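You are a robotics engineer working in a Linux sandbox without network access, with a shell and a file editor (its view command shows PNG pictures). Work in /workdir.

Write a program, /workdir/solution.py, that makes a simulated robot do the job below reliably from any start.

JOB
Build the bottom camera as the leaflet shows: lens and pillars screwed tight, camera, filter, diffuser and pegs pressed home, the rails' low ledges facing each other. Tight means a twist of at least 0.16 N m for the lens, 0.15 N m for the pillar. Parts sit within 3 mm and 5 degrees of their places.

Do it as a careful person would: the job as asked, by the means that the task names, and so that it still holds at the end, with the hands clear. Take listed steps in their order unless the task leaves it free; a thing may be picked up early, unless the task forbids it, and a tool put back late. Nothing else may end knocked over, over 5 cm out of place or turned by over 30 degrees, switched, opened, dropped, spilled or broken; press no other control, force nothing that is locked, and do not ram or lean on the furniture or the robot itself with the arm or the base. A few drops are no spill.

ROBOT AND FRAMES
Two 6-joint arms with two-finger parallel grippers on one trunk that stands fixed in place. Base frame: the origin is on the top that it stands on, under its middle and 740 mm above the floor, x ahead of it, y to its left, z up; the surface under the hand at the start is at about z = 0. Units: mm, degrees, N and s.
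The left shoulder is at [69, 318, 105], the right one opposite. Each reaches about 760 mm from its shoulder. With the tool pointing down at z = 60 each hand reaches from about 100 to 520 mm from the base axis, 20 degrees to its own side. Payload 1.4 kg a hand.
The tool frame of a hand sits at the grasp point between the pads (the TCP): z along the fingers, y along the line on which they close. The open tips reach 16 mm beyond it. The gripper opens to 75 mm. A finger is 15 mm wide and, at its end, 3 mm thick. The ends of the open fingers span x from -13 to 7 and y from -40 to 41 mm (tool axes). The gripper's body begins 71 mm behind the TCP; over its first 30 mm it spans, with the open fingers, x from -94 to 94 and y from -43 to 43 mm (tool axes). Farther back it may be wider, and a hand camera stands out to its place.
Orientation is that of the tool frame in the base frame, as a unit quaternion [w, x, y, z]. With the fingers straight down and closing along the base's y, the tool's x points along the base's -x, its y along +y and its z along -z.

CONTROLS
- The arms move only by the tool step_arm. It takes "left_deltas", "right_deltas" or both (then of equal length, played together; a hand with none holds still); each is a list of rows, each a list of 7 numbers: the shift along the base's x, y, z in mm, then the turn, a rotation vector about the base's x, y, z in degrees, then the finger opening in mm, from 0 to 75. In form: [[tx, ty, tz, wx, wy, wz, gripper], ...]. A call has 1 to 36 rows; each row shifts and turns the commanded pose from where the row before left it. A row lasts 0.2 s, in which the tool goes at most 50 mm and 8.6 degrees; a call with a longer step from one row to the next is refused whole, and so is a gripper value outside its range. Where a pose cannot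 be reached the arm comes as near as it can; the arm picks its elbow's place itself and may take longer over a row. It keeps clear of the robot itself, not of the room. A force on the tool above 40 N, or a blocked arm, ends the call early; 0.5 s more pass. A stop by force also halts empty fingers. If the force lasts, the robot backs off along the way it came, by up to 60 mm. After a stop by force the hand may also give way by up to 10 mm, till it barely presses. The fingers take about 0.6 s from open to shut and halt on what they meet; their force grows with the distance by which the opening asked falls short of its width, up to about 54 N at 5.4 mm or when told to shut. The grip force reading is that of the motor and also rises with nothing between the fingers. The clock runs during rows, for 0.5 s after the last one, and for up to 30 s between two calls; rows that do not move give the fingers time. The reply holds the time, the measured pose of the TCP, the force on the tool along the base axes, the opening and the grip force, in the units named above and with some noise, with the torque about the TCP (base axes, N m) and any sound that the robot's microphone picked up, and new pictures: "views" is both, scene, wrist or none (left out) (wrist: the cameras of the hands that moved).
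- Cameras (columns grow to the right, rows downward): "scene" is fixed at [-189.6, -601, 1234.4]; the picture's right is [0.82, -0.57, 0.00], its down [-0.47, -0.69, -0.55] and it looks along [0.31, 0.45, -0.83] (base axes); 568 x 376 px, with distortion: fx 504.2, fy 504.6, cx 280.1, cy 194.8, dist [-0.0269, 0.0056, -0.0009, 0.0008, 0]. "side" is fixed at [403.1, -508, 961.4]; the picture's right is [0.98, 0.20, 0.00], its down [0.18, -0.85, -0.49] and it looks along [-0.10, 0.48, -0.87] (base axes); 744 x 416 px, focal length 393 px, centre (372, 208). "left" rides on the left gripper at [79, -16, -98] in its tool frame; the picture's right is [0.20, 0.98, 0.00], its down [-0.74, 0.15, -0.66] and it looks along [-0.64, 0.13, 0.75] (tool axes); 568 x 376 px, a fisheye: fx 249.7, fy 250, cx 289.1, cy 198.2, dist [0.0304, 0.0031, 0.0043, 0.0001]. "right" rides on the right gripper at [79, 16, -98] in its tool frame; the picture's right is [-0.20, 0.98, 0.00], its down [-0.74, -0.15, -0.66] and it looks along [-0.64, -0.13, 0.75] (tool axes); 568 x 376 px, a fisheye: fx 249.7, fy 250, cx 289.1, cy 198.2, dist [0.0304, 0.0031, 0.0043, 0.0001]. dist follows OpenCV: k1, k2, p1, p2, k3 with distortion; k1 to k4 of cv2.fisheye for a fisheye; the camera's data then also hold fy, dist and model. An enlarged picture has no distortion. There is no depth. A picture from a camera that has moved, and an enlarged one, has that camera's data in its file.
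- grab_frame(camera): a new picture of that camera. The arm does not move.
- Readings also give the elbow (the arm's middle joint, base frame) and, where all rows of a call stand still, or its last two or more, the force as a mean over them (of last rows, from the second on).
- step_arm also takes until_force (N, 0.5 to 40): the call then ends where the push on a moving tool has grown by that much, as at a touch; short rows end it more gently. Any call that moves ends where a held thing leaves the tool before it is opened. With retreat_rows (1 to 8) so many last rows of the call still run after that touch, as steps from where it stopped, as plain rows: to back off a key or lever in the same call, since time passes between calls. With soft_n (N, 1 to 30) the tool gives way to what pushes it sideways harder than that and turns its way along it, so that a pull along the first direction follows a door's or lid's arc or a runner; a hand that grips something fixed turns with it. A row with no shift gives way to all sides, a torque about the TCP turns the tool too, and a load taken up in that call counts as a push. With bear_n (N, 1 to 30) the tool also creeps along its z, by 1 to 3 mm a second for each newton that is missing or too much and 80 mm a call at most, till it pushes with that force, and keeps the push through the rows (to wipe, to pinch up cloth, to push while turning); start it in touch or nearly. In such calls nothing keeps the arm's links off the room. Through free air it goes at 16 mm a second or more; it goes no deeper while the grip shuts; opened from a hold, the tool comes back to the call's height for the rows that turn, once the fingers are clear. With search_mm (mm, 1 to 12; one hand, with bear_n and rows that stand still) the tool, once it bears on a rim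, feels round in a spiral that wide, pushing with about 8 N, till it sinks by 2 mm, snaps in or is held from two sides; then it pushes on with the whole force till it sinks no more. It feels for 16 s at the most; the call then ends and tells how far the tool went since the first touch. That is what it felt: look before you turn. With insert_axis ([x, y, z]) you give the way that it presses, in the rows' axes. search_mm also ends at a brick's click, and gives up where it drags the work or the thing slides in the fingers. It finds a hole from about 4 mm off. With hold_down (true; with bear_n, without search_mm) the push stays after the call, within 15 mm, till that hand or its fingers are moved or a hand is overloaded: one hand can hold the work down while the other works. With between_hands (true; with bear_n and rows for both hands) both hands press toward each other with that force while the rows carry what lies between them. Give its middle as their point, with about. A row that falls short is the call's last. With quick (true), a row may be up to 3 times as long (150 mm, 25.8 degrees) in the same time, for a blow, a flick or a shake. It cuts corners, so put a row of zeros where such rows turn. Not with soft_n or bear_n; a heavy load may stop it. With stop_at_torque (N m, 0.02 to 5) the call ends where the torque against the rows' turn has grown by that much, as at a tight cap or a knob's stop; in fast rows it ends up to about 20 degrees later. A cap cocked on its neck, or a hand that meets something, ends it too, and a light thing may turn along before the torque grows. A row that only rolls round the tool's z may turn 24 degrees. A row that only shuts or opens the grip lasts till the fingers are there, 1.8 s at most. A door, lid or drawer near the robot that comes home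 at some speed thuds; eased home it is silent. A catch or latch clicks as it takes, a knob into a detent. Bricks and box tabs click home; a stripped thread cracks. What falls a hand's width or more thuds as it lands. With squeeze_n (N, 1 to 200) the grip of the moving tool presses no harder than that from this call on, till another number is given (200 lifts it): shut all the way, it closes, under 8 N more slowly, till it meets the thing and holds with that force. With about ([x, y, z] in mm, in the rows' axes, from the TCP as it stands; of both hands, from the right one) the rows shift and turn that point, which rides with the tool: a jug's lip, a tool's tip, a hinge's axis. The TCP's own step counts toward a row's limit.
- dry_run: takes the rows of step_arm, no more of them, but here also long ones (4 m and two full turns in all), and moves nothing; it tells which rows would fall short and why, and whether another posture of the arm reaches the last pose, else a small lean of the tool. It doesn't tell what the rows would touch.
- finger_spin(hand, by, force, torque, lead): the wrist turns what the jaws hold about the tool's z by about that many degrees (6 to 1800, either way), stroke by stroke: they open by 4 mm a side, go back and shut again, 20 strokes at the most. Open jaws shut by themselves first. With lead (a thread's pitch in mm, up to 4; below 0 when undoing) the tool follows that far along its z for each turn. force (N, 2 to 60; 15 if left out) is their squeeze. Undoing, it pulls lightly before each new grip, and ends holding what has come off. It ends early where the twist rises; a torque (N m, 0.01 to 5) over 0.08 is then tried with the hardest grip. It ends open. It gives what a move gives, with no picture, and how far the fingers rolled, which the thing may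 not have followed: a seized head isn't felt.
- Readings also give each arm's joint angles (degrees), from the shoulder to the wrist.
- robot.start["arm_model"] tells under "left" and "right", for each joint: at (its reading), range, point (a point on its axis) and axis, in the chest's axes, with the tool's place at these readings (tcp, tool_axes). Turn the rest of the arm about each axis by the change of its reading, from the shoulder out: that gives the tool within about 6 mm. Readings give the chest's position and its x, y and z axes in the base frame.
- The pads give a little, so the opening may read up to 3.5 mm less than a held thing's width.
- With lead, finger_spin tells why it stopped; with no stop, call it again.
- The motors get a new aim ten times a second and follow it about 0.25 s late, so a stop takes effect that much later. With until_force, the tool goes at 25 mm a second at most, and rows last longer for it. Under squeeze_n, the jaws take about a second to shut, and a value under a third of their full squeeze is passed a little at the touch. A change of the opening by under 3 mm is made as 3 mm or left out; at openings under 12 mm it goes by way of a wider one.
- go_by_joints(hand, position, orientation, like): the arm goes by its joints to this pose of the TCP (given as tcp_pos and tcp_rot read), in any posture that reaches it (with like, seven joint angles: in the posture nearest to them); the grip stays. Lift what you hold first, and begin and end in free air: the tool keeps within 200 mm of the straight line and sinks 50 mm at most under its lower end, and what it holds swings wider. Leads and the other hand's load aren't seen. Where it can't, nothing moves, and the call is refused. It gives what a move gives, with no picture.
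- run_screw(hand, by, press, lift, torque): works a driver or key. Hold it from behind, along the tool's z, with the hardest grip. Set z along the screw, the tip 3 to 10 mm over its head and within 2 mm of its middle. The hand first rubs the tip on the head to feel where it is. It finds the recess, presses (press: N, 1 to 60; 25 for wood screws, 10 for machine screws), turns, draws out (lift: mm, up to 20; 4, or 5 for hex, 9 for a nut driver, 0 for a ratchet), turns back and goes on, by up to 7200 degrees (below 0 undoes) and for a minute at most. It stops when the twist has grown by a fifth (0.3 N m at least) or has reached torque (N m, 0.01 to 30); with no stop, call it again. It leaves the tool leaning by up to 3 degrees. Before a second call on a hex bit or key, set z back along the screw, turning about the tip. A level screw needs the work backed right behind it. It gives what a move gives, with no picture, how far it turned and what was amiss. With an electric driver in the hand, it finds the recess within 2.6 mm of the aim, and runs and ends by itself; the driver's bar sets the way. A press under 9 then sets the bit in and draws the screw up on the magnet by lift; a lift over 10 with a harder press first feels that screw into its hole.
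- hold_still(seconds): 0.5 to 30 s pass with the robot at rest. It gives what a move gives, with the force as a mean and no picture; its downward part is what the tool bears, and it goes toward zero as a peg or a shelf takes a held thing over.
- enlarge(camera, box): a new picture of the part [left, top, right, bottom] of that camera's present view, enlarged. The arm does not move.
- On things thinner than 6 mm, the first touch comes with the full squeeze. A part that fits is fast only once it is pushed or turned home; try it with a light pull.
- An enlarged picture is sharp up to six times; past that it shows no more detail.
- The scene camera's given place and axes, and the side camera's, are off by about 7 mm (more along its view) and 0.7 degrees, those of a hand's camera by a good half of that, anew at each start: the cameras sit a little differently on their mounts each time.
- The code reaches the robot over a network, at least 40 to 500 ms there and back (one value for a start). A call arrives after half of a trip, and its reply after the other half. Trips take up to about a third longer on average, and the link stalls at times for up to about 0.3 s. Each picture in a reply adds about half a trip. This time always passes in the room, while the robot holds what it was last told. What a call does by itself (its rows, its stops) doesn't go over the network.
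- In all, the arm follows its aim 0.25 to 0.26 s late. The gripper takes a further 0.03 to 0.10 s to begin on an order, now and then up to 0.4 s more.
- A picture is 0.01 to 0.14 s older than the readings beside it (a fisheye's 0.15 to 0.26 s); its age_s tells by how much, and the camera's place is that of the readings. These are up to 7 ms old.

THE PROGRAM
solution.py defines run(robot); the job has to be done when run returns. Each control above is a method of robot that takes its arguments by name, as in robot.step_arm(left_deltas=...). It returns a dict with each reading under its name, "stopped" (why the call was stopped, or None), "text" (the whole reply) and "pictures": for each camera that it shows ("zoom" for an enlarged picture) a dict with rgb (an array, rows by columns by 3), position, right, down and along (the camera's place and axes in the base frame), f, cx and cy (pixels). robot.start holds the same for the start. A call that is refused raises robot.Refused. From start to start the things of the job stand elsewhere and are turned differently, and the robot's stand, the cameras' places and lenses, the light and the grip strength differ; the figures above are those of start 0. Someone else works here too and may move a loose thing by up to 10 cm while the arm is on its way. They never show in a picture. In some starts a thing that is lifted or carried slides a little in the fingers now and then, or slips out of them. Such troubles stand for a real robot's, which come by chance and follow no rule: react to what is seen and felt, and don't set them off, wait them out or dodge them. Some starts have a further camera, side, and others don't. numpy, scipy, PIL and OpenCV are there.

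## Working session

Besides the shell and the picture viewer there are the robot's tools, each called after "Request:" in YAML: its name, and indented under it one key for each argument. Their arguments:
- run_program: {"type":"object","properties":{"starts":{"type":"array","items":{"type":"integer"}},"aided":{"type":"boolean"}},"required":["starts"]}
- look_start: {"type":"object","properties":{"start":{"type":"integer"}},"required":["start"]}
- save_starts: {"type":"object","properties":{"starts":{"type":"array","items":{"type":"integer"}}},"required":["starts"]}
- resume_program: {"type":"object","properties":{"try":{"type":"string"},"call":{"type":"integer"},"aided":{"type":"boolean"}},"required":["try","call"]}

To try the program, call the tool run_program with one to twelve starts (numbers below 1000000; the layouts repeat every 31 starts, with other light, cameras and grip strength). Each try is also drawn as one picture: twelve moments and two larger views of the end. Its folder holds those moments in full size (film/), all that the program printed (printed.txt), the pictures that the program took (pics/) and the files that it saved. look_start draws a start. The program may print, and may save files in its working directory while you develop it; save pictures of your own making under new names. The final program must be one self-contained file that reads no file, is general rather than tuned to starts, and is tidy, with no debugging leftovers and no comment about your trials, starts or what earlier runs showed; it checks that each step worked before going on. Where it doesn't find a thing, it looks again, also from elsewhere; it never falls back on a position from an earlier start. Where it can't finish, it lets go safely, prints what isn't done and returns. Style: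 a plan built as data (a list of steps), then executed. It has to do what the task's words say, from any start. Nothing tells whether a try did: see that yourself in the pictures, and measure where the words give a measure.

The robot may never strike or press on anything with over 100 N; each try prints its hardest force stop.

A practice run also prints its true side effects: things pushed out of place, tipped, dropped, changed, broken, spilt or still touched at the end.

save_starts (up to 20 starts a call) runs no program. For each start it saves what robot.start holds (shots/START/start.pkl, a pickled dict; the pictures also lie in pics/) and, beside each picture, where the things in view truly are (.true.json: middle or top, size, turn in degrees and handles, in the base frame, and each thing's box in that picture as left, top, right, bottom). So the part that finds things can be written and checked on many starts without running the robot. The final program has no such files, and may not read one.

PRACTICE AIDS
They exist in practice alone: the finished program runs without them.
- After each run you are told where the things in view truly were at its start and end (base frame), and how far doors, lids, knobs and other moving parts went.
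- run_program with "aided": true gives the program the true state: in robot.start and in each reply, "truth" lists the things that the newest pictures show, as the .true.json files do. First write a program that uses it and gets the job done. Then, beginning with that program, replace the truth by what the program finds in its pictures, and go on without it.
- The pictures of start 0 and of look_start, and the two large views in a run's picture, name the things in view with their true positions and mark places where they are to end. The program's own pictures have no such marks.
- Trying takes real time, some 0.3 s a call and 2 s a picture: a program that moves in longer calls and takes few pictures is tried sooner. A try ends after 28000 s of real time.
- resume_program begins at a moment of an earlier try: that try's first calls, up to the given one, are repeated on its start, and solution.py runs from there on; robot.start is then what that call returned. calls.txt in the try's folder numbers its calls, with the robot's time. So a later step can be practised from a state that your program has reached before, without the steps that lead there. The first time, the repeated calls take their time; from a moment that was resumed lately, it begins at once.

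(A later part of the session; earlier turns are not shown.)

```bash
cd /workdir; cat dev/src/1_geo* dev/src/2_shape* dev/src/3_vision*
```

```text
"""Builds the bottom camera with two arms, guided by the cameras on their hands.

One Kalman filter holds the errors of both arms and the pose of every part; it is fed by fitting
the edges of part models to pictures. A planner picks hand, grasp and path, and sets a part down
on the way where it has to be turned or passed to the other hand. PLAN lists the steps.
Units are mm, degrees, N and s; poses are 4x4 matrices in the robot's base frame.
"""
import itertools
import re
from contextlib import contextmanager, suppress
from dataclasses import dataclass

import cv2
import numpy as np
from numpy.linalg import inv, norm
from scipy.spatial.transform import Rotation

EX, EY, EZ = np.eye(3)
CORNERS = [(1, 1), (1, -1), (-1, -1), (-1, 1)]
RANDOM = np.random.default_rng(0)


class Trouble(Exception):
    """An action did not have the effect that it should have had."""


# ---------------------------------------------------------------- rigid motions

def pose(shift=(0, 0, 0), turn=(0, 0, 0)):
    """Pose(s) from a shift and a rotation vector."""
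    shift, turn = np.broadcast_arrays(np.asarray(shift, float), np.asarray(turn, float))
    T = np.zeros(shift.shape[:-1] + (4, 4))
    R = Rotation.from_rotvec(turn.reshape(-1, 3).copy(), degrees=True).as_matrix()
    T[..., :3, :3], T[..., :3, 3], T[..., 3, 3] = R.reshape(shift.shape + (3,)), shift, 1
    return T


def turned(axis, angle):
    return pose(turn=np.multiply.outer(angle, axis))


def raised(T, height):
    return pose(np.multiply.outer(height, EZ)) @ T


def motion(d):
    return pose(d[..., :3], d[..., 3:])


def twist(T):
    """The inverse of motion()."""
    return np.r_[T[:3, 3], Rotation.from_matrix(T[:3, :3]).as_rotvec(degrees=True)]


def difference(A, B):
    """Shift and turn, in the outer axes, that lead from B to A."""
    return np.r_[A[:3, 3] - B[:3, 3], twist(A @ inv(B))[3:]]


def nudged(T, d):
    """The inverse of difference()."""
    return pose(T[:3, 3] + d[..., :3], d[..., 3:]) @ pose(-T[:3, 3]) @ T


def apply(T, points):
    if T.ndim == 2:
        return points @ T[:3, :3].T + T[:3, 3]
    return points @ T[:, :3, :3].transpose(0, 2, 1) + T[:, None, :3, 3]


def adjoint(T):
    """Maps a small motion of frame T to the same motion of the outer frame."""
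    A = np.zeros((6, 6))
    A[:3, :3] = A[3:, 3:] = T[:3, :3]
    A[:3, 3:] = np.radians(np.cross(T[:3, 3], T[:3, :3].T).T)
    return A


def from_axes(origin, *axes):
    T = pose(origin)
    T[:3, :3] = Rotation.from_matrix(np.transpose(axes)).as_matrix()
    return T


def lean(T):
    """Angle between a pose's z axis and the outer z axis."""
    return np.degrees(np.arccos(np.clip(T[..., 2, 2], -1, 1)))


def unit(v):
    return v / (norm(v, axis=-1, keepdims=True) + 1e-12)


# ---------------------------------------------------------------- shapes

class Shape:
    """Solids, for clearance and for what hides what, and edges, for fitting to pictures.

    An edge sample holds a point, its direction, the normals and widths of the two faces that
    meet there, its rounding, and whether it also shows when it is not part of the outline."""

    def __init__(self):
        self.solids, self.samples, self.cones = [], np.zeros((0, 16)), []

    def edge(self, points, along, a, b, rounding=0, widths=(99, 99), crease=True):
        columns = [np.broadcast_to(v, (len(points), len(np.atleast_2d(v)[0])))
                   for v in (points, along, a, b, (rounding, *widths, crease))]
        self.samples = np.vstack([self.samples, np.hstack(columns)])

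    def line(self, start, end, a, b, spacing=5, **options):
        span = np.subtract(end, start)
        count = int(np.clip(norm(span) / spacing, 3, 24))
        points = start + np.outer((np.arange(count) + 0.5) / count * 0.92 + 0.04, span)
        self.edge(points, unit(span), a, b, **options)

    def rim(self, centre, radius, a, b, rounding=0, **options):
        """A circular edge; the normals a and b are given as (outward, upward)."""
        count = int(np.clip(2 * radius, 12, 56))
        out = turned(EZ, (np.arange(count) + 0.5) * 360 / count)[:, :3, 0]
        a, b = out * a[0] + EZ * a[1], out * b[0] + EZ * b[1]
        points = centre + radius * out - rounding * (a + b)
        self.edge(points, np.cross(EZ, out), a, b, rounding, **options)

    def solid(self, low, high, is_round=False, bore=0):
        centre, half = np.add(high, low) / 2, np.subtract(high, low) / 2
        self.solids.append((centre, half, is_round, bore))
        return self

    def box(self, low, high, rounding=0, crease=True):
        self.solid(np.add(low, 0.3 * rounding), np.subtract(high, 0.3 * rounding))
        centre, half, axes = np.add(high, low) / 2, np.subtract(high, low) / 2, np.eye(3)
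        for i, (a, b) in itertools.product(range(3), CORNERS):
            j, k = (i + 1) % 3, (i + 2) % 3
            middle = centre + (a * axes[j] + b * axes[k]) * (half - rounding)
            reach = axes[i] * (half - rounding)
            self.line(middle - reach, middle + reach, a * axes[j], b * axes[k], rounding=rounding,
                      widths=(2 * half[k], 2 * half[j]), crease=crease)

    def cylinder(self, radius, z0, z1, at=(0, 0), top_radius=None, bore=0, ends=(-1, 1), **options):
        """A cylinder, cone or tube along z; ends tells which of its rims can be seen."""
        radii = {-1: radius, 1: top_radius or radius}
        rounding = options.get("rounding", 0)
        half = min(radii.values()) - 0.3 * rounding
        self.solid((*np.subtract(at, half), z0), (*np.add(at, half), z1 - 0.3 * rounding), True, bore)
        for end in ends:
            centre, widths = (*at, z1 if end > 0 else z0), (z1 - z0, radii[end] - bore)
            self.rim(centre, radii[end], (1, 0), (0, end), widths=widths, **options)
            if bore:
                self.rim(centre, bore, (-1, 0), (0, end), widths=widths)
        self.cones.append((at, radius, radii[1], z0 + rounding, z1 - rounding))

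    def bounds(self):
        """Centre and radius of a ball that holds the shape."""
        ends = np.array([c + s * half for c, half, _, _ in self.solids for s in (-1, 1)])
        return (ends.max(0) + ends.min(0)) / 2, norm(np.ptp(ends, axis=0)) / 2

    def corners(self):
        signs = np.array(list(itertools.product((-1, 1), repeat=3)))
        return np.vstack([centre + signs * half for centre, half, _, _ in self.solids])

    def edges(self, eye, focal):
        """Points and directions of the edges that show from eye."""
        points, along, a, b = (self.samples[:, i:i + 3] for i in (0, 3, 6, 9))
        rounding, width_a, width_b, crease = self.samples[:, 12:].T
        sight, distance = unit(eye - points), norm(eye - points, axis=1)
        face_a, face_b = (a * sight).sum(1), (b * sight).sum(1)
        outline = face_a * face_b < 0
        across = unit(np.cross(sight, along))
        across *= np.sign((across * (a + b)).sum(1))[:, None]
        points = points + rounding[:, None] * np.where(outline[:, None], across, unit(a + b))
        distinct = np.minimum(face_a * width_a, face_b * width_b) * focal / distance > 3
        shown = outline | (distinct & (crease > 0))
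        points, along = [points[shown]], [along[shown]]
        for at, r0, r1, z0, z1 in self.cones:
            offset, slope = eye[:2] - at, (r1 - r0) / (z1 - z0)
            cosine = (r0 + (eye[2] - z0) * slope) / norm(offset)
            count = int(np.clip((z1 - z0) / 2.5, 2, 24))
            rise = (z1 - z0) * ((np.arange(count) + 0.5) / count * 0.9 + 0.05)
            for side in (-1, 1) if abs(cosine) < 1 else ():
                angle = np.arctan2(offset[1], offset[0]) + side * np.arccos(cosine)
                out = np.array([np.cos(angle), np.sin(angle), 0])
                points.append((*at, z0) + r0 * out + np.outer(rise, EZ + slope * out))
                along.append(np.tile(EZ + slope * out, (count, 1)))
        points, along = np.vstack(points), np.vstack(along)
        shown = ~self.hides(eye, points)
        return points[shown], along[shown]

    def hides(self, eye, points, margin=-0.15):
        """Which points lie behind the shape, grown by margin, as seen from eye."""
        rays = points - eye + 1e-9
        hidden = np.zeros(len(points), bool)
        for centre, half, is_round, bore in self.solids:
            start = eye - centre
            low, high = (-half - margin - start) / rays, (half + margin - start) / rays
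            enter = np.minimum(low, high).max(1).clip(0)
            leave = np.maximum(low, high).min(1).clip(None, 1)
            if is_round:
                square = (rays[:, :2] ** 2).sum(1)
                nearest = -rays[:, :2] @ start[:2] / square
                miss = start[:2] @ start[:2] / square - nearest ** 2
                outer, inner = (np.sqrt((r * r / square - miss).clip(0))
                                for r in (half[0] + margin, max(bore - margin, 0)))
                enter, leave = np.maximum(enter, nearest - outer), np.minimum(leave, nearest + outer)
                leave[(enter > nearest - inner) & (leave < nearest + inner)] = -1
            hidden |= enter < leave
        return hidden

    def centroid(self):
        return np.average([solid[0] for solid in self.solids], 0, [solid[1].prod() for solid in self.solids])

    def scatter(self):
        """Random points within the shape."""
        points = []
        for centre, half, is_round, bore in self.solids:
            inner = RANDOM.uniform(-1, 1, (int(half.prod() / 8) + 1, 3)) * np.maximum(half - 1.5, 0.1)
            radius = norm(inner[:, :2], axis=1)
            points.append(centre + (inner[(radius < half[0] - 1.5) & (radius > bore)] if is_round else inner))
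        return RANDOM.permutation(np.vstack(points))[:1000]

    def balls(self):
        """Rows of centre and radius that roughly fill the shape."""
        rows = []
        for centre, half, is_round, _ in self.solids:
            radius = min(half.min(), 13)
            steps = [np.linspace(radius - h, h - radius, int((h - radius) / 6 + 1.9)) for h in half]
            grid = np.array(list(itertools.product(*steps)))
            if is_round:
                grid = grid[norm(grid[:, :2], axis=1) <= half[0] - radius + 3]
            rows.append(np.c_[centre + grid, np.full(len(grid), radius)])
        return np.vstack(rows)


class Fingers(Shape):
    """The gripper at one opening, in the tool frame."""

    # A finger's cross-sections: z, least x, greatest x, thickness.
    SECTIONS = np.array([(-71, -92, 14, 25), (-54, -88, 11, 25), (-40, -55, 10, 18),
                         (-15, -29, 8, 8), (0, -18, 7, 5), (14, -5, 7, 3)], float)
    OUTER = np.array([(6.24, 3.0, 13.3), (6.41, 7.56, -13.13), (6.51, 23.65, -51.94)])
    INNER = np.array([(6.8, -0.08, 13.95), (-4.61, -0.04, 14.29), (-17.49, 0, 0.35)])
    # Balls round the gripper's body and the wrist.
    BODY = np.array([(x, y, -84, 17) for x in (-80, -54, -28, -2) for y in (-30, 0, 30)]
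                    + [(-44, 0, z, 38) for z in (-115, -140, -166)] + [(25, 0, -125, 15)], float)

    def __init__(self, opening):
        super().__init__()
        self.opening = opening
        self.solid((-20, -opening / 2 - 20, -50), (10, opening / 2 + 20, 14))

    def edges(self, eye, focal):
        points, along = [], []
        for side in (-1, 1):
            inner_shows = side * eye[1] < self.opening / 2 - 3
            for corners in (self.OUTER, self.INNER)[:1 + inner_shows]:
                corners = (corners + EY * self.opening / 2) * (1, side, 1)
                for start, end in zip(corners, corners[1:]):
                    points.append(start + np.outer(np.linspace(0.08, 0.85, 14), end - start))
                    along.append(np.tile(unit(end - start), (14, 1)))
        return np.vstack(points), np.vstack(along)

    def hides(self, eye, points, margin=0.7):
        z = np.arange(-70, 14.1, 3)
        least, greatest, thickness = (np.interp(z, *self.SECTIONS[:, [0, i]].T) for i in (1, 2, 3))
        rays = points - eye
        share = (z - eye[2]) / np.maximum(rays[:, 2:], 1e-3)
        x, y = eye[0] + share * rays[:, :1], eye[1] + share * rays[:, 1:2]
        depth = np.abs(y) - self.opening / 2
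        finger = (x > least - margin) & (x < greatest + margin) \
            & (depth > -margin) & (depth < thickness + margin)
        body = (z < -58) & (x < 10) & (np.abs(y) < 75)
        return ((finger | body) & (share < 1)).any(1)

    def balls(self):
        rows = []
        for z in (14, 7, 0, -8, -17, -28, -40, -54, -68):
            least, greatest, thickness = (np.interp(z, *self.SECTIONS[:, [0, i]].T) for i in (1, 2, 3))
            radius = thickness / 2
            for x in np.linspace(least + radius, greatest - radius, 3 if z > -10 else 4):
                rows.append((x, radius, z, radius))
        rows = np.array(rows + [(x, y, -56, 4) for x in (-93, 11) for y in (4, 26)]) + (0, self.opening / 2, 0, 0)
        return np.vstack([rows, rows * (1, -1, 1, 1)])


def base_shape():
    shape = Shape()
    shape.box((-88, -70, 0), (88, 70, 14), rounding=1.4, crease=False)
    for a, b in CORNERS:
        shape.cylinder(4, 14, 25.7, (72.2 * a, 54.2 * b), ends=(1,))
    inner, outer, top = 22.65, 28.25, 23.2
    for side in turned(EZ, [0, 90, 180, 270]):
        out, across = side[:3, 0], side[:3, 1]
        ends = apply(side, np.array([(inner, -outer, 14), (outer, outer, top)]))
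        shape.solid(ends.min(0), ends.max(0))
        for reach, normal in ((outer, out), (inner, -out)):
            for z, widths in ((14, (99, 99)), (top, (9, 5.6))):
                middle = out * reach + z * EZ
                shape.line(middle - across * reach, middle + across * reach, normal, EZ, widths=widths)
    return shape


def camera_shape():
    shape = Shape()
    shape.box((-22, -22, 0), (22, 22, 40), rounding=2, crease=False)
    shape.cylinder(17, 40, 45, bore=12.9, ends=(1,))
    shape.rim((0, 0, 40), 17, (1, 0), (0, 1))
    return shape


def lens_shape():
    shape = Shape()
    shape.cylinder(12, 0, 4, ends=(-1,))
    shape.cylinder(17, 4, 40)
    shape.cylinder(14.8, 40, 48, ends=(1,))
    for z in (20.8, 22.1):
        shape.rim((0, 0, z), 17, (1, 0), (1, 0))
    shape.rim((0, 0, 48), 12, (0, 1), (0, 1))
    return shape


def filter_shape():
    shape = Shape()
    shape.cylinder(19, 0, 12, rounding=1, crease=False)
    shape.rim((0, 0, 12), 15, (0, 1), (0, 1))
    return shape


def pillar_shape():
    shape = Shape()
    shape.cylinder(13, 0, 80, rounding=0.7)
    shape.cylinder(3.6, 80, 90, ends=())
    shape.cylinder(3.6, 90, 93, top_radius=2.2, ends=(1,))
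    return shape


def plate_shape():
    shape = Shape()
    shape.box((-84, -66, 0), (84, 66, 6))
    shape.cylinder(25, 6, 16, bore=21.3, ends=(1,))
    shape.rim((0, 0, 6), 25, (1, 0), (0, 1))
    for a, b in CORNERS:
        shape.rim((72 * a, 54 * b, 6), 4.6, (-1, 0), (0, 1))
        shape.rim((64 * a, 28 * b, 6), 4.4, (-1, 0), (0, 1))
    return shape


def light_shape():
    shape = Shape()
    shape.cylinder(46, 0, 28, bore=26.2)
    return shape


def diffuser_shape():
    shape = Shape()
    shape.cylinder(25.5, 0, 6, bore=21.5, ends=(-1,))
    shape.cylinder(46, 6, 14.5, bore=21.5, ends=(-1,))
    shape.cylinder(46, 14.5, 16, top_radius=44.5, bore=21.5, ends=(1,), crease=False)
    shape.rim((0, 0, 14.5), 46, (1, 0), (0.7, 0.7))
    return shape


def peg_shape():
    shape = Shape()
    shape.cylinder(3.6, 0, 8, ends=())
    shape.cylinder(7, 8, 58, rounding=0.6, crease=False)
    shape.cylinder(3, 58, 63.6, ends=())
    shape.cylinder(3, 63.6, 67, top_radius=1.6, ends=(1,), crease=False)
    return shape


def rail_shape():
    shape = Shape()
    shape.box((-78, -7, 0), (78, 7, 10))
    shape.box((-56, -2.5, 10), (56, 7, 16))
    for x in (-64, 64):
        shape.rim((x, 0, 10), 3.4, (-1, 0), (0, 1))
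    return shape


def holder_shape():
    shape = Shape()
    shape.box((-101, -22.3, 0), (101, 22.3, 13.5), crease=False)
    return shape


class Obstacles:
    """The table and a set of posed shapes, asked for their distance from balls."""

    FAR = 30.0

    def __init__(self, posed_shapes, bench):
        self.solids, self.bench, boxes = [], bench, []
        for T, shape in posed_shapes:
            for centre, half, is_round, bore in shape.solids:
                frame = T @ pose(centre)
                self.solids.append((inv(frame).astype(np.float32), half, is_round, bore))
                boxes.append(frame[:3, 3] + np.outer((-1, 1), np.abs(frame[:3, :3]) @ half))
        self.low, self.high = np.array(boxes).transpose(1, 0, 2)

    def gaps(self, points, radii, floor=0):
        """For each row of balls, the least gap between them and anything."""
        gaps = np.minimum(self.FAR, (points[..., 2] - radii - floor).min(1))
        points, reach = points.astype(np.float32), radii.max() + self.FAR
        low, high = points.min(1)[:, None] - reach, points.max(1)[:, None] + reach
        near = ((self.low < high) & (self.high > low)).all(2)
        for i in np.flatnonzero(near.any(0)):
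            to_local, half, is_round, bore = self.solids[i]
            x, y, z = np.abs(apply(to_local, points[near[:, i]])).transpose(2, 0, 1)
            if is_round:
                radius = np.hypot(x, y)
                side = np.maximum(radius - half[0], bore - radius)
            else:
                side = np.maximum(x - half[0], y - half[1])
            gap = (np.maximum(side, z - half[2]) - radii).min(1)
            gaps[near[:, i]] = np.minimum(gaps[near[:, i]], gap)
        return gaps


# ---------------------------------------------------------------- estimation

class Unknown:
    """Six numbers of the filter's state: a pose within a parent, or six joint offsets."""

    def __init__(self, state, value, sigma, parent=None):
        self.state, self.value, self.parent = state, value, parent
        self.index = slice(len(state.covariance), len(state.covariance) + 6)
        state.unknowns.append(self)
        state.covariance = np.pad(state.covariance, (0, 6))
        self.loosen(sigma)

    def spread(self, sigma):
        """The covariance that goes with six standard deviations."""
        return np.diag(np.square(sigma))

    def loosen(self, sigma, keep=1):
        """Keeps a share of the present uncertainty and adds to it."""
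        covariance = self.state.covariance
        covariance[self.index] *= keep
        covariance[:, self.index] *= keep
        covariance[self.index, self.index] += self.spread(sigma)

    def reset(self, value, sigma, parent=None):
        self.value, self.parent = value, parent
        self.loosen(sigma, 0)

    def nudge(self, d):
        self.value = self.value + d if self.value.ndim == 1 else nudged(self.value, d)

    @property
    def pose(self):
        return self.parent.pose @ self.value if self.parent else self.value

    def jacobian(self):
        """How the state moves this frame, as a motion of the base frame."""
        outer = self.parent.pose if self.parent else np.eye(4)
        J = self.parent.jacobian() if self.parent else np.zeros((6, len(self.state.covariance)))
        J[:, self.index] += adjoint(outer @ pose(self.value[:3, 3]))
        return J


class State:
    """An error-state Kalman filter."""

    def __init__(self):
        self.unknowns, self.covariance = [], np.zeros((0, 0))

    @contextmanager
    def undone(self):
        """Whatever is added or learnt within this block is forgotten after it."""
        unknowns, covariance = [(each, each.value) for each in self.unknowns], self.covariance.copy()
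        yield
        self.unknowns, self.covariance = [each for each, _ in unknowns], covariance
        for each, value in unknowns:
            each.value = value

    def relative(self, camera, part):
        """A part's pose in a camera, with Jacobian and covariance in the part's own axes."""
        J = adjoint(inv(part.pose)) @ (part.jacobian() - camera.jacobian())
        return inv(camera.pose) @ part.pose, J, J @ self.covariance @ J.T

    def update(self, J, information, pull, noise):
        """Takes in the likelihood exp(pull.d - d.information.d / 2), blurred by noise, of d = J x."""
        blur = inv(np.eye(6) + information @ noise)
        information, pull, cross = blur @ information, blur @ pull, self.covariance @ J.T
        gain = cross @ inv(np.eye(6) + information @ J @ cross)
        self.covariance -= gain @ information @ cross.T
        self.covariance = (self.covariance + self.covariance.T) / 2
        change = gain @ pull
        for unknown in self.unknowns:
            unknown.nudge(change[unknown.index])


@dataclass
class Fit:
    """A shape's pose in a camera, as its edges in one picture tell it."""
    pose: np.ndarray
    points: np.ndarray  # the shape's edge points that are in view
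    hits: np.ndarray    # from 0 to 1: how well each of them lies on an edge in the picture
    share: float        # what share of all its edge points they are
    information: np.ndarray
    pull: np.ndarray
    surprise: float     # squared distance from the expected pose, in standard deviations

    @property
    def quality(self):
        return self.hits.mean()

    def evidence(self, rival):
        """What the edge points that two fits don't share say for this one and against its rival."""
        apart = norm(self.points[:, None] - rival.points, axis=2) > 3.3
        return (self.hits[apart.all(1)] - 0.45).sum() - (rival.hits[apart.all(0)] - 0.45).sum()


def contrast(gradient, colour_weight):
    grey = gradient.mean(-1, keepdims=True)
    return np.sqrt(grey[..., 0] ** 2 + colour_weight * ((gradient - grey) ** 2).sum(-1))


class View:
    """One picture of a hand's camera, whole (fisheye) or enlarged (pinhole)."""

    def __init__(self, picture):
        self.rgb, self.maps = picture["rgb"], {}
        self.size = np.array(self.rgb.shape[1::-1])
        self.focal = np.array([picture["f"], picture.get("fy", picture["f"])])
        self.centre = np.array([picture["cx"], picture["cy"]])
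        self.fisheye = list(picture["dist"]) if picture.get("model") == "fisheye" else None
        self.read_pose = from_axes(*(picture[key] for key in ("position", "right", "down", "along")))
        self.image = cv2.GaussianBlur(np.sqrt(self.rgb.astype(np.float32) * 160 + 400), (0, 0), 0.8)

    def pixels(self, points):
        if self.fisheye is None:
            return points[..., :2] / np.maximum(points[..., 2:], 1e-3) * self.focal + self.centre
        angle = np.arctan2(norm(points[..., :2], axis=-1), points[..., 2])
        bent = angle * np.polyval([*self.fisheye[::-1], 1], angle ** 2)
        return unit(points[..., :2]) * bent[..., None] * self.focal + self.centre

    def rays(self, uv):
        """The inverse of pixels()."""
        flat, angles = (uv - self.centre) / self.focal, np.linspace(0, 1.5, 60)
        if self.fisheye is None:
            return unit(np.c_[flat, np.ones(len(flat))])
        angle = np.interp(norm(flat, axis=-1), angles * np.polyval([*self.fisheye[::-1], 1], angles ** 2), angles)
        return np.concatenate([unit(flat) * np.sin(angle)[..., None], np.cos(angle)[..., None]], -1)

    def shows(self, points, border=4):
        uv = self.pixels(points)
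        return (unit(points)[..., 2] > 0.45) & ((uv > border) & (uv < self.size - 1 - border)).all(-1)

    def project_edges(self, T, points, along):
        """Pixels and pixel normals of edge points."""
        uv = self.pixels(apply(T, points))
        tangent = unit(self.pixels(apply(T, points + 0.1 * along)) - uv)
        return uv, tangent[..., ::-1] * (1, -1)

    def edge_jacobian(self, T, points, uv, normals):
        moved = self.pixels(apply(T @ motion(0.01 * np.eye(6)), points))
        return ((moved - uv) * normals).sum(-1).T / 0.01

    def edges_across(self, uv, normals, reach):
        """Offsets and strengths of the three clearest picture edges along each normal."""
        steps = np.arange(-reach - 2, reach + 3)
        lines = uv[:, None] + steps[:, None] * normals[:, None]
        sideways = normals[:, None, ::-1] * (1, -1)
        profile = sum(cv2.remap(self.image, (lines + k * sideways).astype(np.float32), None,
                                cv2.INTER_LINEAR, borderMode=cv2.BORDER_REPLICATE) for k in (-2, 0, 2))
        slope = contrast((profile[:, 2:] - profile[:, :-2]) / 6, 4)
        before, here, after = slope[:, :-2], slope[:, 1:-1], slope[:, 2:]
        strength = np.where((here >= before) & (here > after) & (here > 1.2), here, 0)
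        offset = steps[2:-2] + (before - after) / np.minimum(before - 2 * here + after, -1e-6) / 2
        best = np.argsort(-strength, axis=1)[:, :3]
        return (np.take_along_axis(np.where(strength > 0, offset, 1e3), best, 1),
                np.take_along_axis(strength, best, 1))

    def stripes(self, T, radius, z0, z1):
        """How clearly a cylinder at T shows lines along it, between two heights."""
        points = radius * unit(inv(T)[:3, 3] * (1, 1, 0)) + np.outer(np.linspace(z0, z1, 9), EZ)
        reach = int(radius / 2 * self.focal[0] / norm(T[:3, 3])) + 1
        return np.log1p(self.edges_across(*self.project_edges(T, points, EZ), reach)[1][:, 2].mean())

    def edge_maps(self, scale):
        """Blurred maps of the edges of eight directions, in a picture scaled down."""
        if scale in self.maps:
            return self.maps[scale]
        image = cv2.resize(self.image, None, fx=scale, fy=scale, interpolation=cv2.INTER_AREA)
        dx, dy = cv2.Sobel(image, -1, 1, 0) / 8, cv2.Sobel(image, -1, 0, 1) / 8
        slopes = [contrast(dx * np.cos(a) + dy * np.sin(a), 25) for a in np.arange(8) * np.pi / 8]
        maps = np.array([np.clip((slopes[k] - slopes[k - 4] - 1) / 6, 0, 1) for k in range(8)], np.float32)
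        maps = np.array([cv2.GaussianBlur(m, (0, 0), 1.2) for m in maps])
        maps[:, [0, -1]] = maps[:, :, [0, -1]] = 0
        self.maps[scale] = maps
        return maps

    def search(self, T, covariance, points, along, spread):
        """A few poses near T that put the edge points on picture edges; a random search."""
        scale = 2 ** min(0, round(2 * np.log2(max(5 / spread, 0.7 * norm(T[:3, 3]) / self.focal[0]))) / 2)
        maps, root = self.edge_maps(scale), np.linalg.cholesky(covariance)
        pick = RANDOM.permutation(len(points))[:70]
        best = np.zeros((1, 6))
        for count, width in ((1200, 1.2), (700, 0.4), (400, 0.15)):
            tried = best[RANDOM.integers(len(best), size=count)] + width * RANDOM.normal(size=(count, 6))
            tried[:len(best)] = best
            uv, normals = self.project_edges(T @ motion(tried @ root.T), points[pick], along[pick])
            direction = np.round(np.arctan2(normals[..., 1], normals[..., 0]) * 8 / np.pi).astype(int) % 8
            u, v = ((uv + 0.5) * scale).astype(int).clip(0, np.array(maps.shape[:0:-1]) - 1).transpose(2, 0, 1)
            score = maps[direction, v, u].mean(1) - 0.001 * (tried ** 2).sum(1)
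            best = tried[np.argsort(-score)[:20]]
        return list(T @ motion(best[[0, 2, 8]] @ root.T)), 2.5 / scale

    def fit(self, shape, expected, covariance, hidden):
        """Fits a shape near an expected pose; hidden() masks points that other things cover."""
        def visible(T):
            points, along = shape.edges(inv(T)[:3, 3], self.focal[0])
            shown = self.shows(apply(T, points))
            shown[shown] = ~hidden(apply(T, points[shown]))
            return points[shown], along[shown], shown.mean()

        def refine(T, reach):
            for reach in np.ceil([reach + tolerance, reach / 2 + tolerance, 2 + tolerance]).astype(int):
                points, along, share = visible(T)
                if len(points) < 12:
                    return None
                uv, normals = self.project_edges(T, points, along)
                offsets, strengths = self.edges_across(uv, normals, reach)
                J, so_far = self.edge_jacobian(T, points, uv, normals), twist(inv(expected) @ T)
                d, rows = np.zeros(6), np.arange(len(points))
                for width in np.geomspace(reach, max(reach / 4, tolerance), 5):
                    misses = (offsets - (J @ d)[:, None]) / width
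                    weights = np.minimum(strengths / 6, 1) / (1 + misses ** 2) ** 2
                    chosen = weights.argmax(1)
                    weight, offset = weights[rows, chosen] / width ** 2, offsets[rows, chosen]
                    information, pull = J.T @ (J * weight[:, None]), J.T @ (weight * offset)
                    d = np.linalg.solve(information + prior, pull - prior @ so_far)
                T = T @ motion(d)
            on_edge = np.abs(offsets - (J @ d)[:, None]) < tolerance
            hits = (on_edge * np.minimum(strengths / 3, 1)).max(1)
            return Fit(T, apply(T, points), hits, share, information, pull + information @ so_far,
                       (so_far + d) @ prior @ (so_far + d))

        points, along, _ = visible(expected)
        if len(points) < 12:
            return None
        covariance = covariance + 0.01 * np.eye(6)
        prior = inv(covariance)
        tolerance = 0.6 + 0.12 * self.focal[0] / norm(expected[:3, 3])
        J = self.edge_jacobian(expected, points, *self.project_edges(expected, points, along))
        spread = np.sqrt(((J @ covariance) * J).sum(1).mean())
        fits = [refine(expected, min(2.5 * spread, 10))]
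        for _ in range((1 if self.fisheye else 3) if spread > 2.5 else 0):
            starts, reach = self.search(expected, covariance, points, along, spread)
            fits += [refine(T, reach) for T in starts]
            if any(fit and fit.quality > 0.58 for fit in fits):
                break
        return max(filter(None, fits), key=lambda fit: fit.quality - 0.002 * fit.surprise, default=None)
```

```bash
cd /workdir; cat dev/src/4_arm* dev/src/5_parts*
```

```text
# ---------------------------------------------------------------- arms

class Linkage:
    """Closed-form kinematics of one arm as its motors read it.

    Its six angles are: heading, upper arm's elevation, elbow, wrist pitch, wrist side tilt, roll."""

    # Points of the hand, in the tool frame, that the robot keeps off the arm's own foot and upper link.
    HAND = np.array([(x, side * y, z) for side in (-1, 1) for x, y, z in (
        (-85, 48, -59), (-44, 48, -59), (-4, 48, -59), (-5, 36, 10), (-40, 30, -35), (81, 19, -119), (67, 19, -144))])

    def __init__(self, model, chest):
        joints = [i for i, axis in enumerate(model["axis"]) if any(axis)]
        points = np.array(model["point"])[joints] + chest
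        axes = unit(np.array(model["axis"])[joints])
        tool = from_axes(np.add(model["tcp"], chest), *model["tool_axes"])
        reach = np.linalg.lstsq(np.c_[axes[4], -axes[5]], points[5] - points[4], rcond=None)[0][0]
        wrist = points[4] + reach * axes[4]
        self.foot, self.wrist = points[0] * (1, 1, 0), apply(inv(tool), wrist)
        self.shoulder = np.array([norm((points[1] - points[0])[:2]), points[1, 2]])
        self.lengths = norm(np.diff([*points[1:4], wrist], axis=0), axis=1)
        jogged = pose(points) @ pose(turn=axes) @ pose(-points) @ tool
        signs = np.sign(np.diag(self.angles(jogged) - self.angles(tool)))
        travel = np.array(model["range"])[joints].T - np.array(model["at"])[joints]
        self.low, self.high = np.sort(self.angles(tool) + signs * travel, axis=0)

    def angles(self, T):
        """Inverse kinematics; NaN beyond the arm's length."""
        upper, fore, last = self.lengths
        R = T[..., :3, :3]
        x, y, z = np.moveaxis(T[..., :3, 3] + R @ self.wrist - self.foot, -1, 0)
        heading = np.arctan2(y, x)
        cos, sin = np.cos(heading)[..., None], np.sin(heading)[..., None]
        out, across = cos * R[..., 0, :] + sin * R[..., 1, :], cos * R[..., 1, :] - sin * R[..., 0, :]
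        pitch = np.arctan2(out[..., 2], -R[..., 2, 2])
        ahead = np.hypot(x, y) - last * np.sin(pitch) - self.shoulder[0]
        above = z + last * np.cos(pitch) - self.shoulder[1]
        span, slope = np.hypot(ahead, above), np.arctan2(above, ahead)
        with np.errstate(invalid="ignore"):
            a = slope + np.arccos((upper ** 2 + span ** 2 - fore ** 2) / (2 * upper * span))
            b = slope - np.arccos((fore ** 2 + span ** 2 - upper ** 2) / (2 * fore * span))
        side, roll = np.arcsin(across[..., 2].clip(-1, 1)), np.arctan2(across[..., 0], across[..., 1])
        return np.degrees(np.stack([heading, a, b - a, pitch - b, side, roll], -1))

    def joints(self, angles):
        """Places of shoulder, elbow, wrist pitch joint and wrist."""
        heading = np.radians(angles[..., :1])
        slopes = np.radians(np.cumsum(angles[..., 1:4], -1) - (0, 0, 90))
        ahead, above = (start + np.cumsum(np.insert(self.lengths * f(slopes), 0, 0, -1), -1)
                        for start, f in zip(self.shoulder, (np.cos, np.sin)))
        return self.foot + np.stack([ahead * np.cos(heading), ahead * np.sin(heading), above], -1)

    def tool(self, angles):
        """Forward kinematics."""
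        T = turned(EZ, angles[..., 0]) @ turned(EY, -angles[..., 1:4].sum(-1)) \
            @ turned(EX, angles[..., 4]) @ turned(EY, 180) @ turned(EZ, angles[..., 5])
        T[..., :3, 3] = self.joints(angles)[..., 3, :] - T[..., :3, :3] @ self.wrist
        return T

    def within(self, angles):
        return angles.clip(self.low + 1.5, self.high - 1.5)

    def own_gap(self, angles):
        """How far the hand stays from the arm itself, and the wrist from over the foot."""
        hand, joints = apply(self.tool(angles), self.HAND), self.joints(angles)
        from_shoulder, upper = hand - joints[:, :1], unit(joints[:, 1:2] - joints[:, :1])
        along = (from_shoulder * upper).sum(-1, keepdims=True).clip(0, self.lengths[0])
        to_upper = norm(from_shoulder - along * upper, axis=-1) - 68
        to_foot = norm((np.abs(hand - self.foot) - (31, 100, 51)).clip(0), axis=-1) - 23
        ahead = ((joints[:, 3] - self.foot) * turned(EZ, angles[:, 0])[:, :3, 0]).sum(1)
        return np.minimum(np.minimum(to_upper, to_foot).min(1), (ahead - 80) / 3)

    def slack(self, angles):
        """Degrees left to the nearest joint limit or a stretched elbow, or the own gap if that is less."""
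        room = np.minimum(np.minimum(angles - self.low, self.high - angles).min(-1), -angles[..., 2] - 20)
        room = np.array(np.nan_to_num(room, nan=-99))
        possible = room > -10
        if possible.any():
            room[possible] = np.minimum(room[possible], self.own_gap(angles[possible]))
        return room


class Arm:
    """One arm with its hand and camera. Poses are true ones; angles are those of the motors."""

    DEAD_BAND = np.array([0.4, 0.8, 0.8, 0.7, 0.6, 0.6])     # what friction holds a joint back by
    STIFFNESS = np.array([80, 80, 80, 10, 10, 10])           # N m a radian
    LOCAL_ERROR = np.array([0.8, 0.8, 0.8, 0.25, 0.25, 0.25])
    FULL_SQUEEZE = 200

    def __init__(self, robot, side, state):
        self.robot, self.side, self.state = robot, side, state
        self.linkage = Linkage(robot.start["arm_model"][side], robot.start["chest position"])
        self.reply, self.held, self.grasp, self.grip, self.heard = robot.start, None, None, 75.0, []
        self.aim = self.read_pose()
        self.angles = self.linkage.angles(self.aim)
        self.lead, self.sag = np.zeros((2, 6))
        self.lens = View(robot.start["pictures"][side])
        self.read_camera = inv(self.aim) @ self.lens.read_pose
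        self.mount = Unknown(state, pose(self.linkage.foot), (12, 9, 6, 1, 1, 1.5))
        self.offsets = Unknown(state, np.zeros(6), (0.1, 1.5, 1.5, 4, 3, 3))
        self.local = Unknown(state, np.eye(4), self.LOCAL_ERROR)
        self.camera_place = Unknown(state, self.read_camera, (8, 5, 8, 0.5, 0.5, 0.5), self)

    # The model

    def reading(self, name):
        return np.array(self.reply[f"{self.side}_{name}"])

    def read_pose(self):
        w, x, y, z = self.reading("tcp_rot")
        return pose(self.reading("tcp_pos"), Rotation.from_quat([x, y, z, w]).as_rotvec(degrees=True))

    def placing(self):
        return self.mount.value @ pose(-self.linkage.foot)

    def tool(self, angles):
        return self.placing() @ self.linkage.tool(angles + self.offsets.value) @ self.local.value

    def solve(self, T):
        return self.linkage.angles(inv(self.placing()) @ T @ inv(self.local.value)) - self.offsets.value

    @property
    def pose(self):
        return self.tool(self.angles)

    def jacobian(self):
        J, T = self.mount.jacobian(), self.pose
        jogs = inv(T) @ self.tool(self.angles + 0.01 * np.eye(6))
        J[:, self.offsets.index] = adjoint(T) @ np.array([twist(jog) for jog in jogs]).T / 0.01
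        J[:, self.local.index] = adjoint(T)
        return J

    def moved_to(self, read_pose):
        """Takes a new reading; what the model misses locally fades with the way gone."""
        angles = self.linkage.angles(read_pose)
        way = norm(angles - self.angles)
        keep = np.exp(-way / 40 - 0.06 * min(way, 1))
        self.local.value = motion(keep * twist(self.local.value))
        self.local.loosen(self.LOCAL_ERROR * np.sqrt(1 - keep ** 2), keep)
        self.angles = angles

    def limbs(self, angles):
        """Centres and radii of balls along the links."""
        joints = self.linkage.joints(angles + self.offsets.value)
        blend = np.array([np.interp(np.r_[0.6:2:0.2, 2, 2.5], range(4), row) for row in np.eye(4)]).T
        return apply(self.placing(), blend @ joints), np.full(len(blend), 42.0)

    def gaps(self, angles, obstacles, opening, load=None):
        """Least gaps of the fingers (with the balls of a load), and of the rest of the arm."""
        T, fingers = self.tool(angles), Fingers(opening).balls()
        camera = apply(self.camera_place.value, np.array([(-8, 0, -11), (8, 0, -11)]))
        body = np.vstack([Fingers.BODY, np.c_[camera, (18, 18)]])
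        near = obstacles.gaps(apply(T, fingers[:, :3]), fingers[:, 3], floor=-1)
        if load is not None:
            near = np.minimum(near, obstacles.gaps(apply(T, load[:, :3]), load[:, 3]))
        places = apply(T, body[:, :3])
        far = obstacles.gaps(places, body[:, 3], floor=np.where(obstacles.bench.is_bare(places), 0, 14))
        return near, np.minimum(far, obstacles.gaps(*self.limbs(angles)))

    # Motion

    def call(self, control, **arguments):
        self.reply = getattr(self.robot, control)(**arguments)
        for line in self.reply["text"].splitlines():
            self.heard += re.findall(r"snap|pop|crack|thud", line) if line.startswith("heard") else []
        self.moved_to(self.read_pose())
        return self.reply

    def send(self, aims, **options):
        """Plays one row for each aim; if the call is cut short, tells why."""
        for first in range(0, len(aims), 36):
            rows = []
            for aim in aims[first:first + 36]:
                rows.append([*map(float, difference(aim, self.aim)), float(self.grip)])
                self.aim = aim
            reply = self.call("step_arm", **{f"{self.side}_deltas": rows}, **options)
            if reply["stopped"] or "out of reach" in reply["text"]:
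                self.aim = self.read_pose()
                return reply["stopped"] or "out of reach"
        return None

    def give(self, angles, force):
        """How far the joints give under a downward force on what the hand holds."""
        point = apply(self.held.value, self.held.shape.bounds()[0]) if self.held else 14 * EZ
        heights = apply(self.tool(angles + 0.01 * np.eye(7, 6)), point[None])[:, 0, 2]
        return -force * (heights[:6] - heights[6]) / 0.01 * np.degrees(1) ** 2 / 1000 / self.STIFFNESS

    def follow(self, way, speed=30, rest=2, push=0, gently=False):
        """Takes the joints through postures, by at most speed mm a row, pushing down with a force.

        The aim leads each joint by what friction, the load and the push take of it; gently, the
        lead of a joint that turns round changes by and by."""
        aims, start = [], self.linkage.angles(self.aim)
        push -= self.held.kind.weight if self.held else 0
        for before, posture in zip([self.angles, *way], way):
            step = posture - before
            self.lead = np.where(np.abs(step) > 0.12, np.sign(step) * self.DEAD_BAND, self.lead)
            if gently:
                self.lead = np.clip(step / 0.25, -1, 1) * self.DEAD_BAND
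            end = self.linkage.within(posture + self.lead + self.sag + self.give(posture, push))
            fine = self.linkage.tool(np.linspace(start, end, 9))
            steps = np.array([difference(b, a) for a, b in zip(fine, fine[1:])])
            rows = 8 * max(norm(steps[:, :3], axis=1).max() / speed, norm(steps[:, 3:], axis=1).max() / 8)
            rows = int(max(rows, np.abs(end - start).max() / 10)) + 1
            aims += list(self.linkage.tool(np.linspace(start, end, rows + 1)[1:]))
            start = end
        if reason := self.send(aims + aims[-1:] * rest):
            raise Trouble("the arm was stopped: " + reason)

    def glide(self, T, speed=12, **options):
        """Moves the tool along a straight line."""
        d = difference(T, self.pose)
        count = int(max(norm(d[:3]) / 12, norm(d[3:]) / 6)) + 1
        way = self.solve(nudged(self.pose, np.outer(np.arange(1, count + 1) / count, d)))
        if self.linkage.slack(way).min() < -2:
            raise Trouble("a straight move is out of reach")
        self.follow(way, speed, **options)

    def come_down(self, target, point, rise):
        """Comes down on a pose, and learns by how much the joints miss it.

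        Friction makes small moves jump, so all joints first back off, rocking round a point."""
        goal, pivot = self.solve(target), pose(point)
        rocks = np.c_[np.tile(rise * EZ, (8, 1)), list(itertools.product((-3, 3), repeat=3))]
        backs = self.solve(nudged(target @ pivot, rocks) @ inv(pivot))
        rising = np.nan_to_num(self.solve(raised(target, rise)) - goal)
        play = np.nan_to_num(np.abs(backs - goal) / self.DEAD_BAND).min(1)
        against = ((backs - goal) * rising * (np.abs(rising) > 0.1) < 0).sum(1)
        out = backs[np.argmax(play - against + self.linkage.slack(backs).clip(None, 2))]
        if min(self.linkage.slack(goal), self.linkage.slack(out)) < -1:
            raise Trouble("the place is out of reach")
        self.follow([out, out, (out + goal) / 2, goal], 6)
        self.sag += (goal - self.angles) * (0.5 if self.sag.any() else 0.8)
        if np.abs(self.sag).max() > 2:
            self.renew_aim()

    def renew_aim(self):
        """Sets the robot's aim to where the hand is; for free air, when the aim is in doubt."""
        self.aim = self.linkage.tool(self.linkage.within(self.angles))
        self.lead, self.sag = np.zeros((2, 6))
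        x, y, z, w = map(float, Rotation.from_matrix(self.aim[:3, :3]).as_quat())
        self.call("go_by_joints", hand=self.side, position=self.aim[:3, 3].tolist(), orientation=[w, x, y, z])

    def set_grip(self, opening, squeeze=FULL_SQUEEZE):
        self.grip = min(opening, 75)
        self.send([self.aim] * 3, squeeze_n=squeeze)
        return float(self.reading("grip_width"))

    def picture(self, points=None):
        """The camera's whole view, or an enlarged part of it round the given points."""
        if points is None:
            view = View(self.robot.grab_frame(camera=self.side)["pictures"][self.side])
        else:
            uv = self.lens.pixels(apply(inv(self.camera_place.pose), points))
            half = np.clip(np.ptp(uv, axis=0).max() / 2 + 12, 60, 180)
            middle = np.clip((uv.min(0) + uv.max(0)) / 2, half, self.lens.size - half)
            box = [*map(float, middle - half), *map(float, middle + half)]
            view = View(self.robot.enlarge(camera=self.side, box=box)["pictures"]["zoom"])
        self.moved_to(view.read_pose @ inv(self.read_camera))
        return view


# ---------------------------------------------------------------- parts

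@dataclass(eq=False)
class Grasp:
    tool: np.ndarray    # the tool's pose in the part's frame
    width: float
    cost: float
    mounts: bool        # whether the part can be mounted while held so


def grasps(centre, width, tilts, depth=6, yaws=(0,), mount_tilt=30, cost=0):
    """Grasps that close on centre, depth beyond the TCP, leaning about the closing line."""
    return [Grasp(pose(centre) @ turned(EZ, yaw) @ turned(EY, 180 - tilt) @ pose((0, 0, -depth)),
                  width, cost + min(abs(tilt), abs(abs(tilt) - 90)) / 30, abs(tilt) <= mount_tilt)
            for yaw in yaws for tilt in tilts]


def skews(height, *angles):
    """Poses that lean both ways about a part's x axis, which is across the closing line."""
    return tuple(pose(height * EZ) @ turned(EX, angle) @ pose(-height * EZ)
                 for angle in (0, *angles, *np.negative(angles)))


def lying(radius):
    return pose((0, 0, radius), (0, 90, 0))


@dataclass(eq=False)
class Kind:
    name: str
    shape: Shape
    colour: tuple = ()  # least and greatest tints, see Scan
    symmetry: int = 2   # how many turns about z leave it the same; ROUND for any
    weight: float = 0
    grasps: list = ()
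    rests: list = (pose(),)     # how it can lie on the table; the first is how it is laid out
    top: tuple = ()     # height of the face that the fingertips press on, and their opening
    skews: tuple = skews(0)     # how far off it may lie for the closing fingers to put it straight
    marks: object = None        # points that show its colour, if not all of it does
    knurl: tuple = ()           # radius and heights of a knurled stretch that tells its ends apart

    @property
    def turns(self):
        return turned(EZ, np.arange(self.symmetry) * 360 / self.symmetry)

    def either_way(self, T):
        """A pose and, where that differs only in detail, the same turned end for end."""
        middle = pose(apply(T, self.shape.centroid()))
        return [T, middle @ turned(EZ, 180) @ inv(middle) @ T][:1 + (self.symmetry == 1 or 45 < lean(T) < 135)]


BARE = (-0.6, -0.035, -0.035), (0.3, 0.03, 0.03)
GREY = (-0.45, 0.03, 0.01), (1, 0.15, 0.15)
WHITE = (0.25, 0.03, -0.04), (1, 0.2, 0.15)
BLACK = (-3, -0.05, -0.05), (-0.65, 0.15, 0.15)
BLUE = (-3, -1, 0.22), (1, 0, 1.5)
RED = (-2, 0.3, -0.2), (1, 2, 0.15)
ORANGE = (-2, 0.25, -1.5), (1, 0.8, -0.08)
YELLOW = (-0.7, 0.12, -2), (1, 0.38, -0.5)
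BRASS = (-2, 0.08, -0.9), (1, 0.34, -0.17)

ROUND = 24
UPRIGHT_TILTS = (0, 10, -10, 20, -20, 30, -30)
ANY_TILTS = UPRIGHT_TILTS + tuple(s * t for t in (40, 48, 55, 62, 75, 90, 105, 120) for s in (1, -1))
PEG_PLACES = pose([(x, 0, 6) for x in (-75, -25, 25, 75)])

BASE = Kind("base", base_shape(), GREY)
HOLDER = Kind("peg holder", holder_shape(), BRASS, marks=np.vstack(apply(PEG_PLACES, peg_shape().scatter()[:12])))
CAMERA = Kind("camera", camera_shape(), BLUE, 4, 1.5, grasps((0, 0, 24), 44, ANY_TILTS),
              [pose(), lying(22)], top=(45, 27))
LENS = Kind("lens", lens_shape(), BLACK, ROUND, 1, grasps((0, 0, 29), 34, ANY_TILTS, 7)
            + grasps((0, 0, 33), 34, (-44, -48), 9), [lying(17), pose()], top=(48, 23), skews=skews(29, 15, 30))
FILTER = Kind("filter", filter_shape(), ORANGE, ROUND, 0.2, grasps((0, 0, 7), 38, UPRIGHT_TILTS, 11), top=(12, 30))
PILLAR = Kind("pillar", pillar_shape(), GREY, ROUND, 1,
              grasps((0, 0, 66), 26, UPRIGHT_TILTS, 4) + grasps((0, 0, 54), 26, ANY_TILTS[7:], 9, mount_tilt=0),
              [lying(13), pose()], skews=skews(54, 15, 30), knurl=(13, 59, 75))
PLATE = Kind("plate", plate_shape(), BLACK, 2, 2, grasps((0, 0, 12), 50, UPRIGHT_TILTS + (38,), 11, range(0, 180, 15)),
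             [pose(12 * EZ), pose()])
LIGHT = Kind("ring light", light_shape(), RED, ROUND, 1.5, grasps((0, 36, 21), 20, UPRIGHT_TILTS, 8, (0, 180))
             + grasps((0, 35, 24), 22, (38, 44, 50), 11, (0, 180)))
DIFFUSER = Kind("diffuser", diffuser_shape(), WHITE, ROUND, 0.5,
                grasps((0, 33.7, 13), 25, UPRIGHT_TILTS + (38, 43, 47), 12, (0, 180)), top=(16, 60))
PEG = Kind("peg", peg_shape(), BRASS, ROUND, 0.6, grasps((0, 0, 42), 14, ANY_TILTS, 6, mount_tilt=50),
           [lying(7)], top=(58, 8))
RAIL = Kind("rail", rail_shape(), YELLOW, 1, 0.5,
            [grasp for x in (0, -42, 42) for z, tilts in ((7, UPRIGHT_TILTS), (9, (38,)))
             for grasp in grasps((x, 0, z), 14, tilts, 11, (0, 180), mount_tilt=40, cost=abs(x) / 25)],
            skews=skews(3, 5, 10))


def resting(shift, turn):
    """Standard deviations for a thing that lies flat."""
    return shift, shift, 0.15, 0.15, 0.15, turn


def loosely(kind):
    """Standard deviations for a thing that has only been seen as a patch of colour."""
    return (5, 5, 4, 3, 3, 5) if kind is PLATE else resting(5, 7)


class Part(Unknown):
    """A thing whose pose is tracked: on the table, in a hand, or on the base."""

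    def __init__(self, state, kind, T, sigma, parent=None):
        self.kind, self.shape = kind, kind.shape
        super().__init__(state, T, sigma, parent)

    def spread(self, sigma):
        """In a hand the part turns about the pads, elsewhere about its middle."""
        pivot = 8 * EZ if isinstance(self.parent, Arm) else apply(self.value, self.shape.bounds()[0])
        root = adjoint(pose(pivot - self.value[:3, 3])) * sigma
        return root @ root.T

    def play(self):
        """By how much the part may move unseen, in steps: in a hand, on the assembly, or on the table."""
        if isinstance(self.parent, Arm):
            return [(4, 0.4, 4, 1.5, 9, 4), (7, 2, 7, 12, 20, 12)]
        return [(1.5, 1.5, 3, 2.5, 2.5, 3) if self.parent else resting(7, 9)]

    @property
    def middle(self):
        return apply(self.pose, self.shape.bounds()[0])

    def outline(self):
        return apply(self.pose, self.shape.corners())
```

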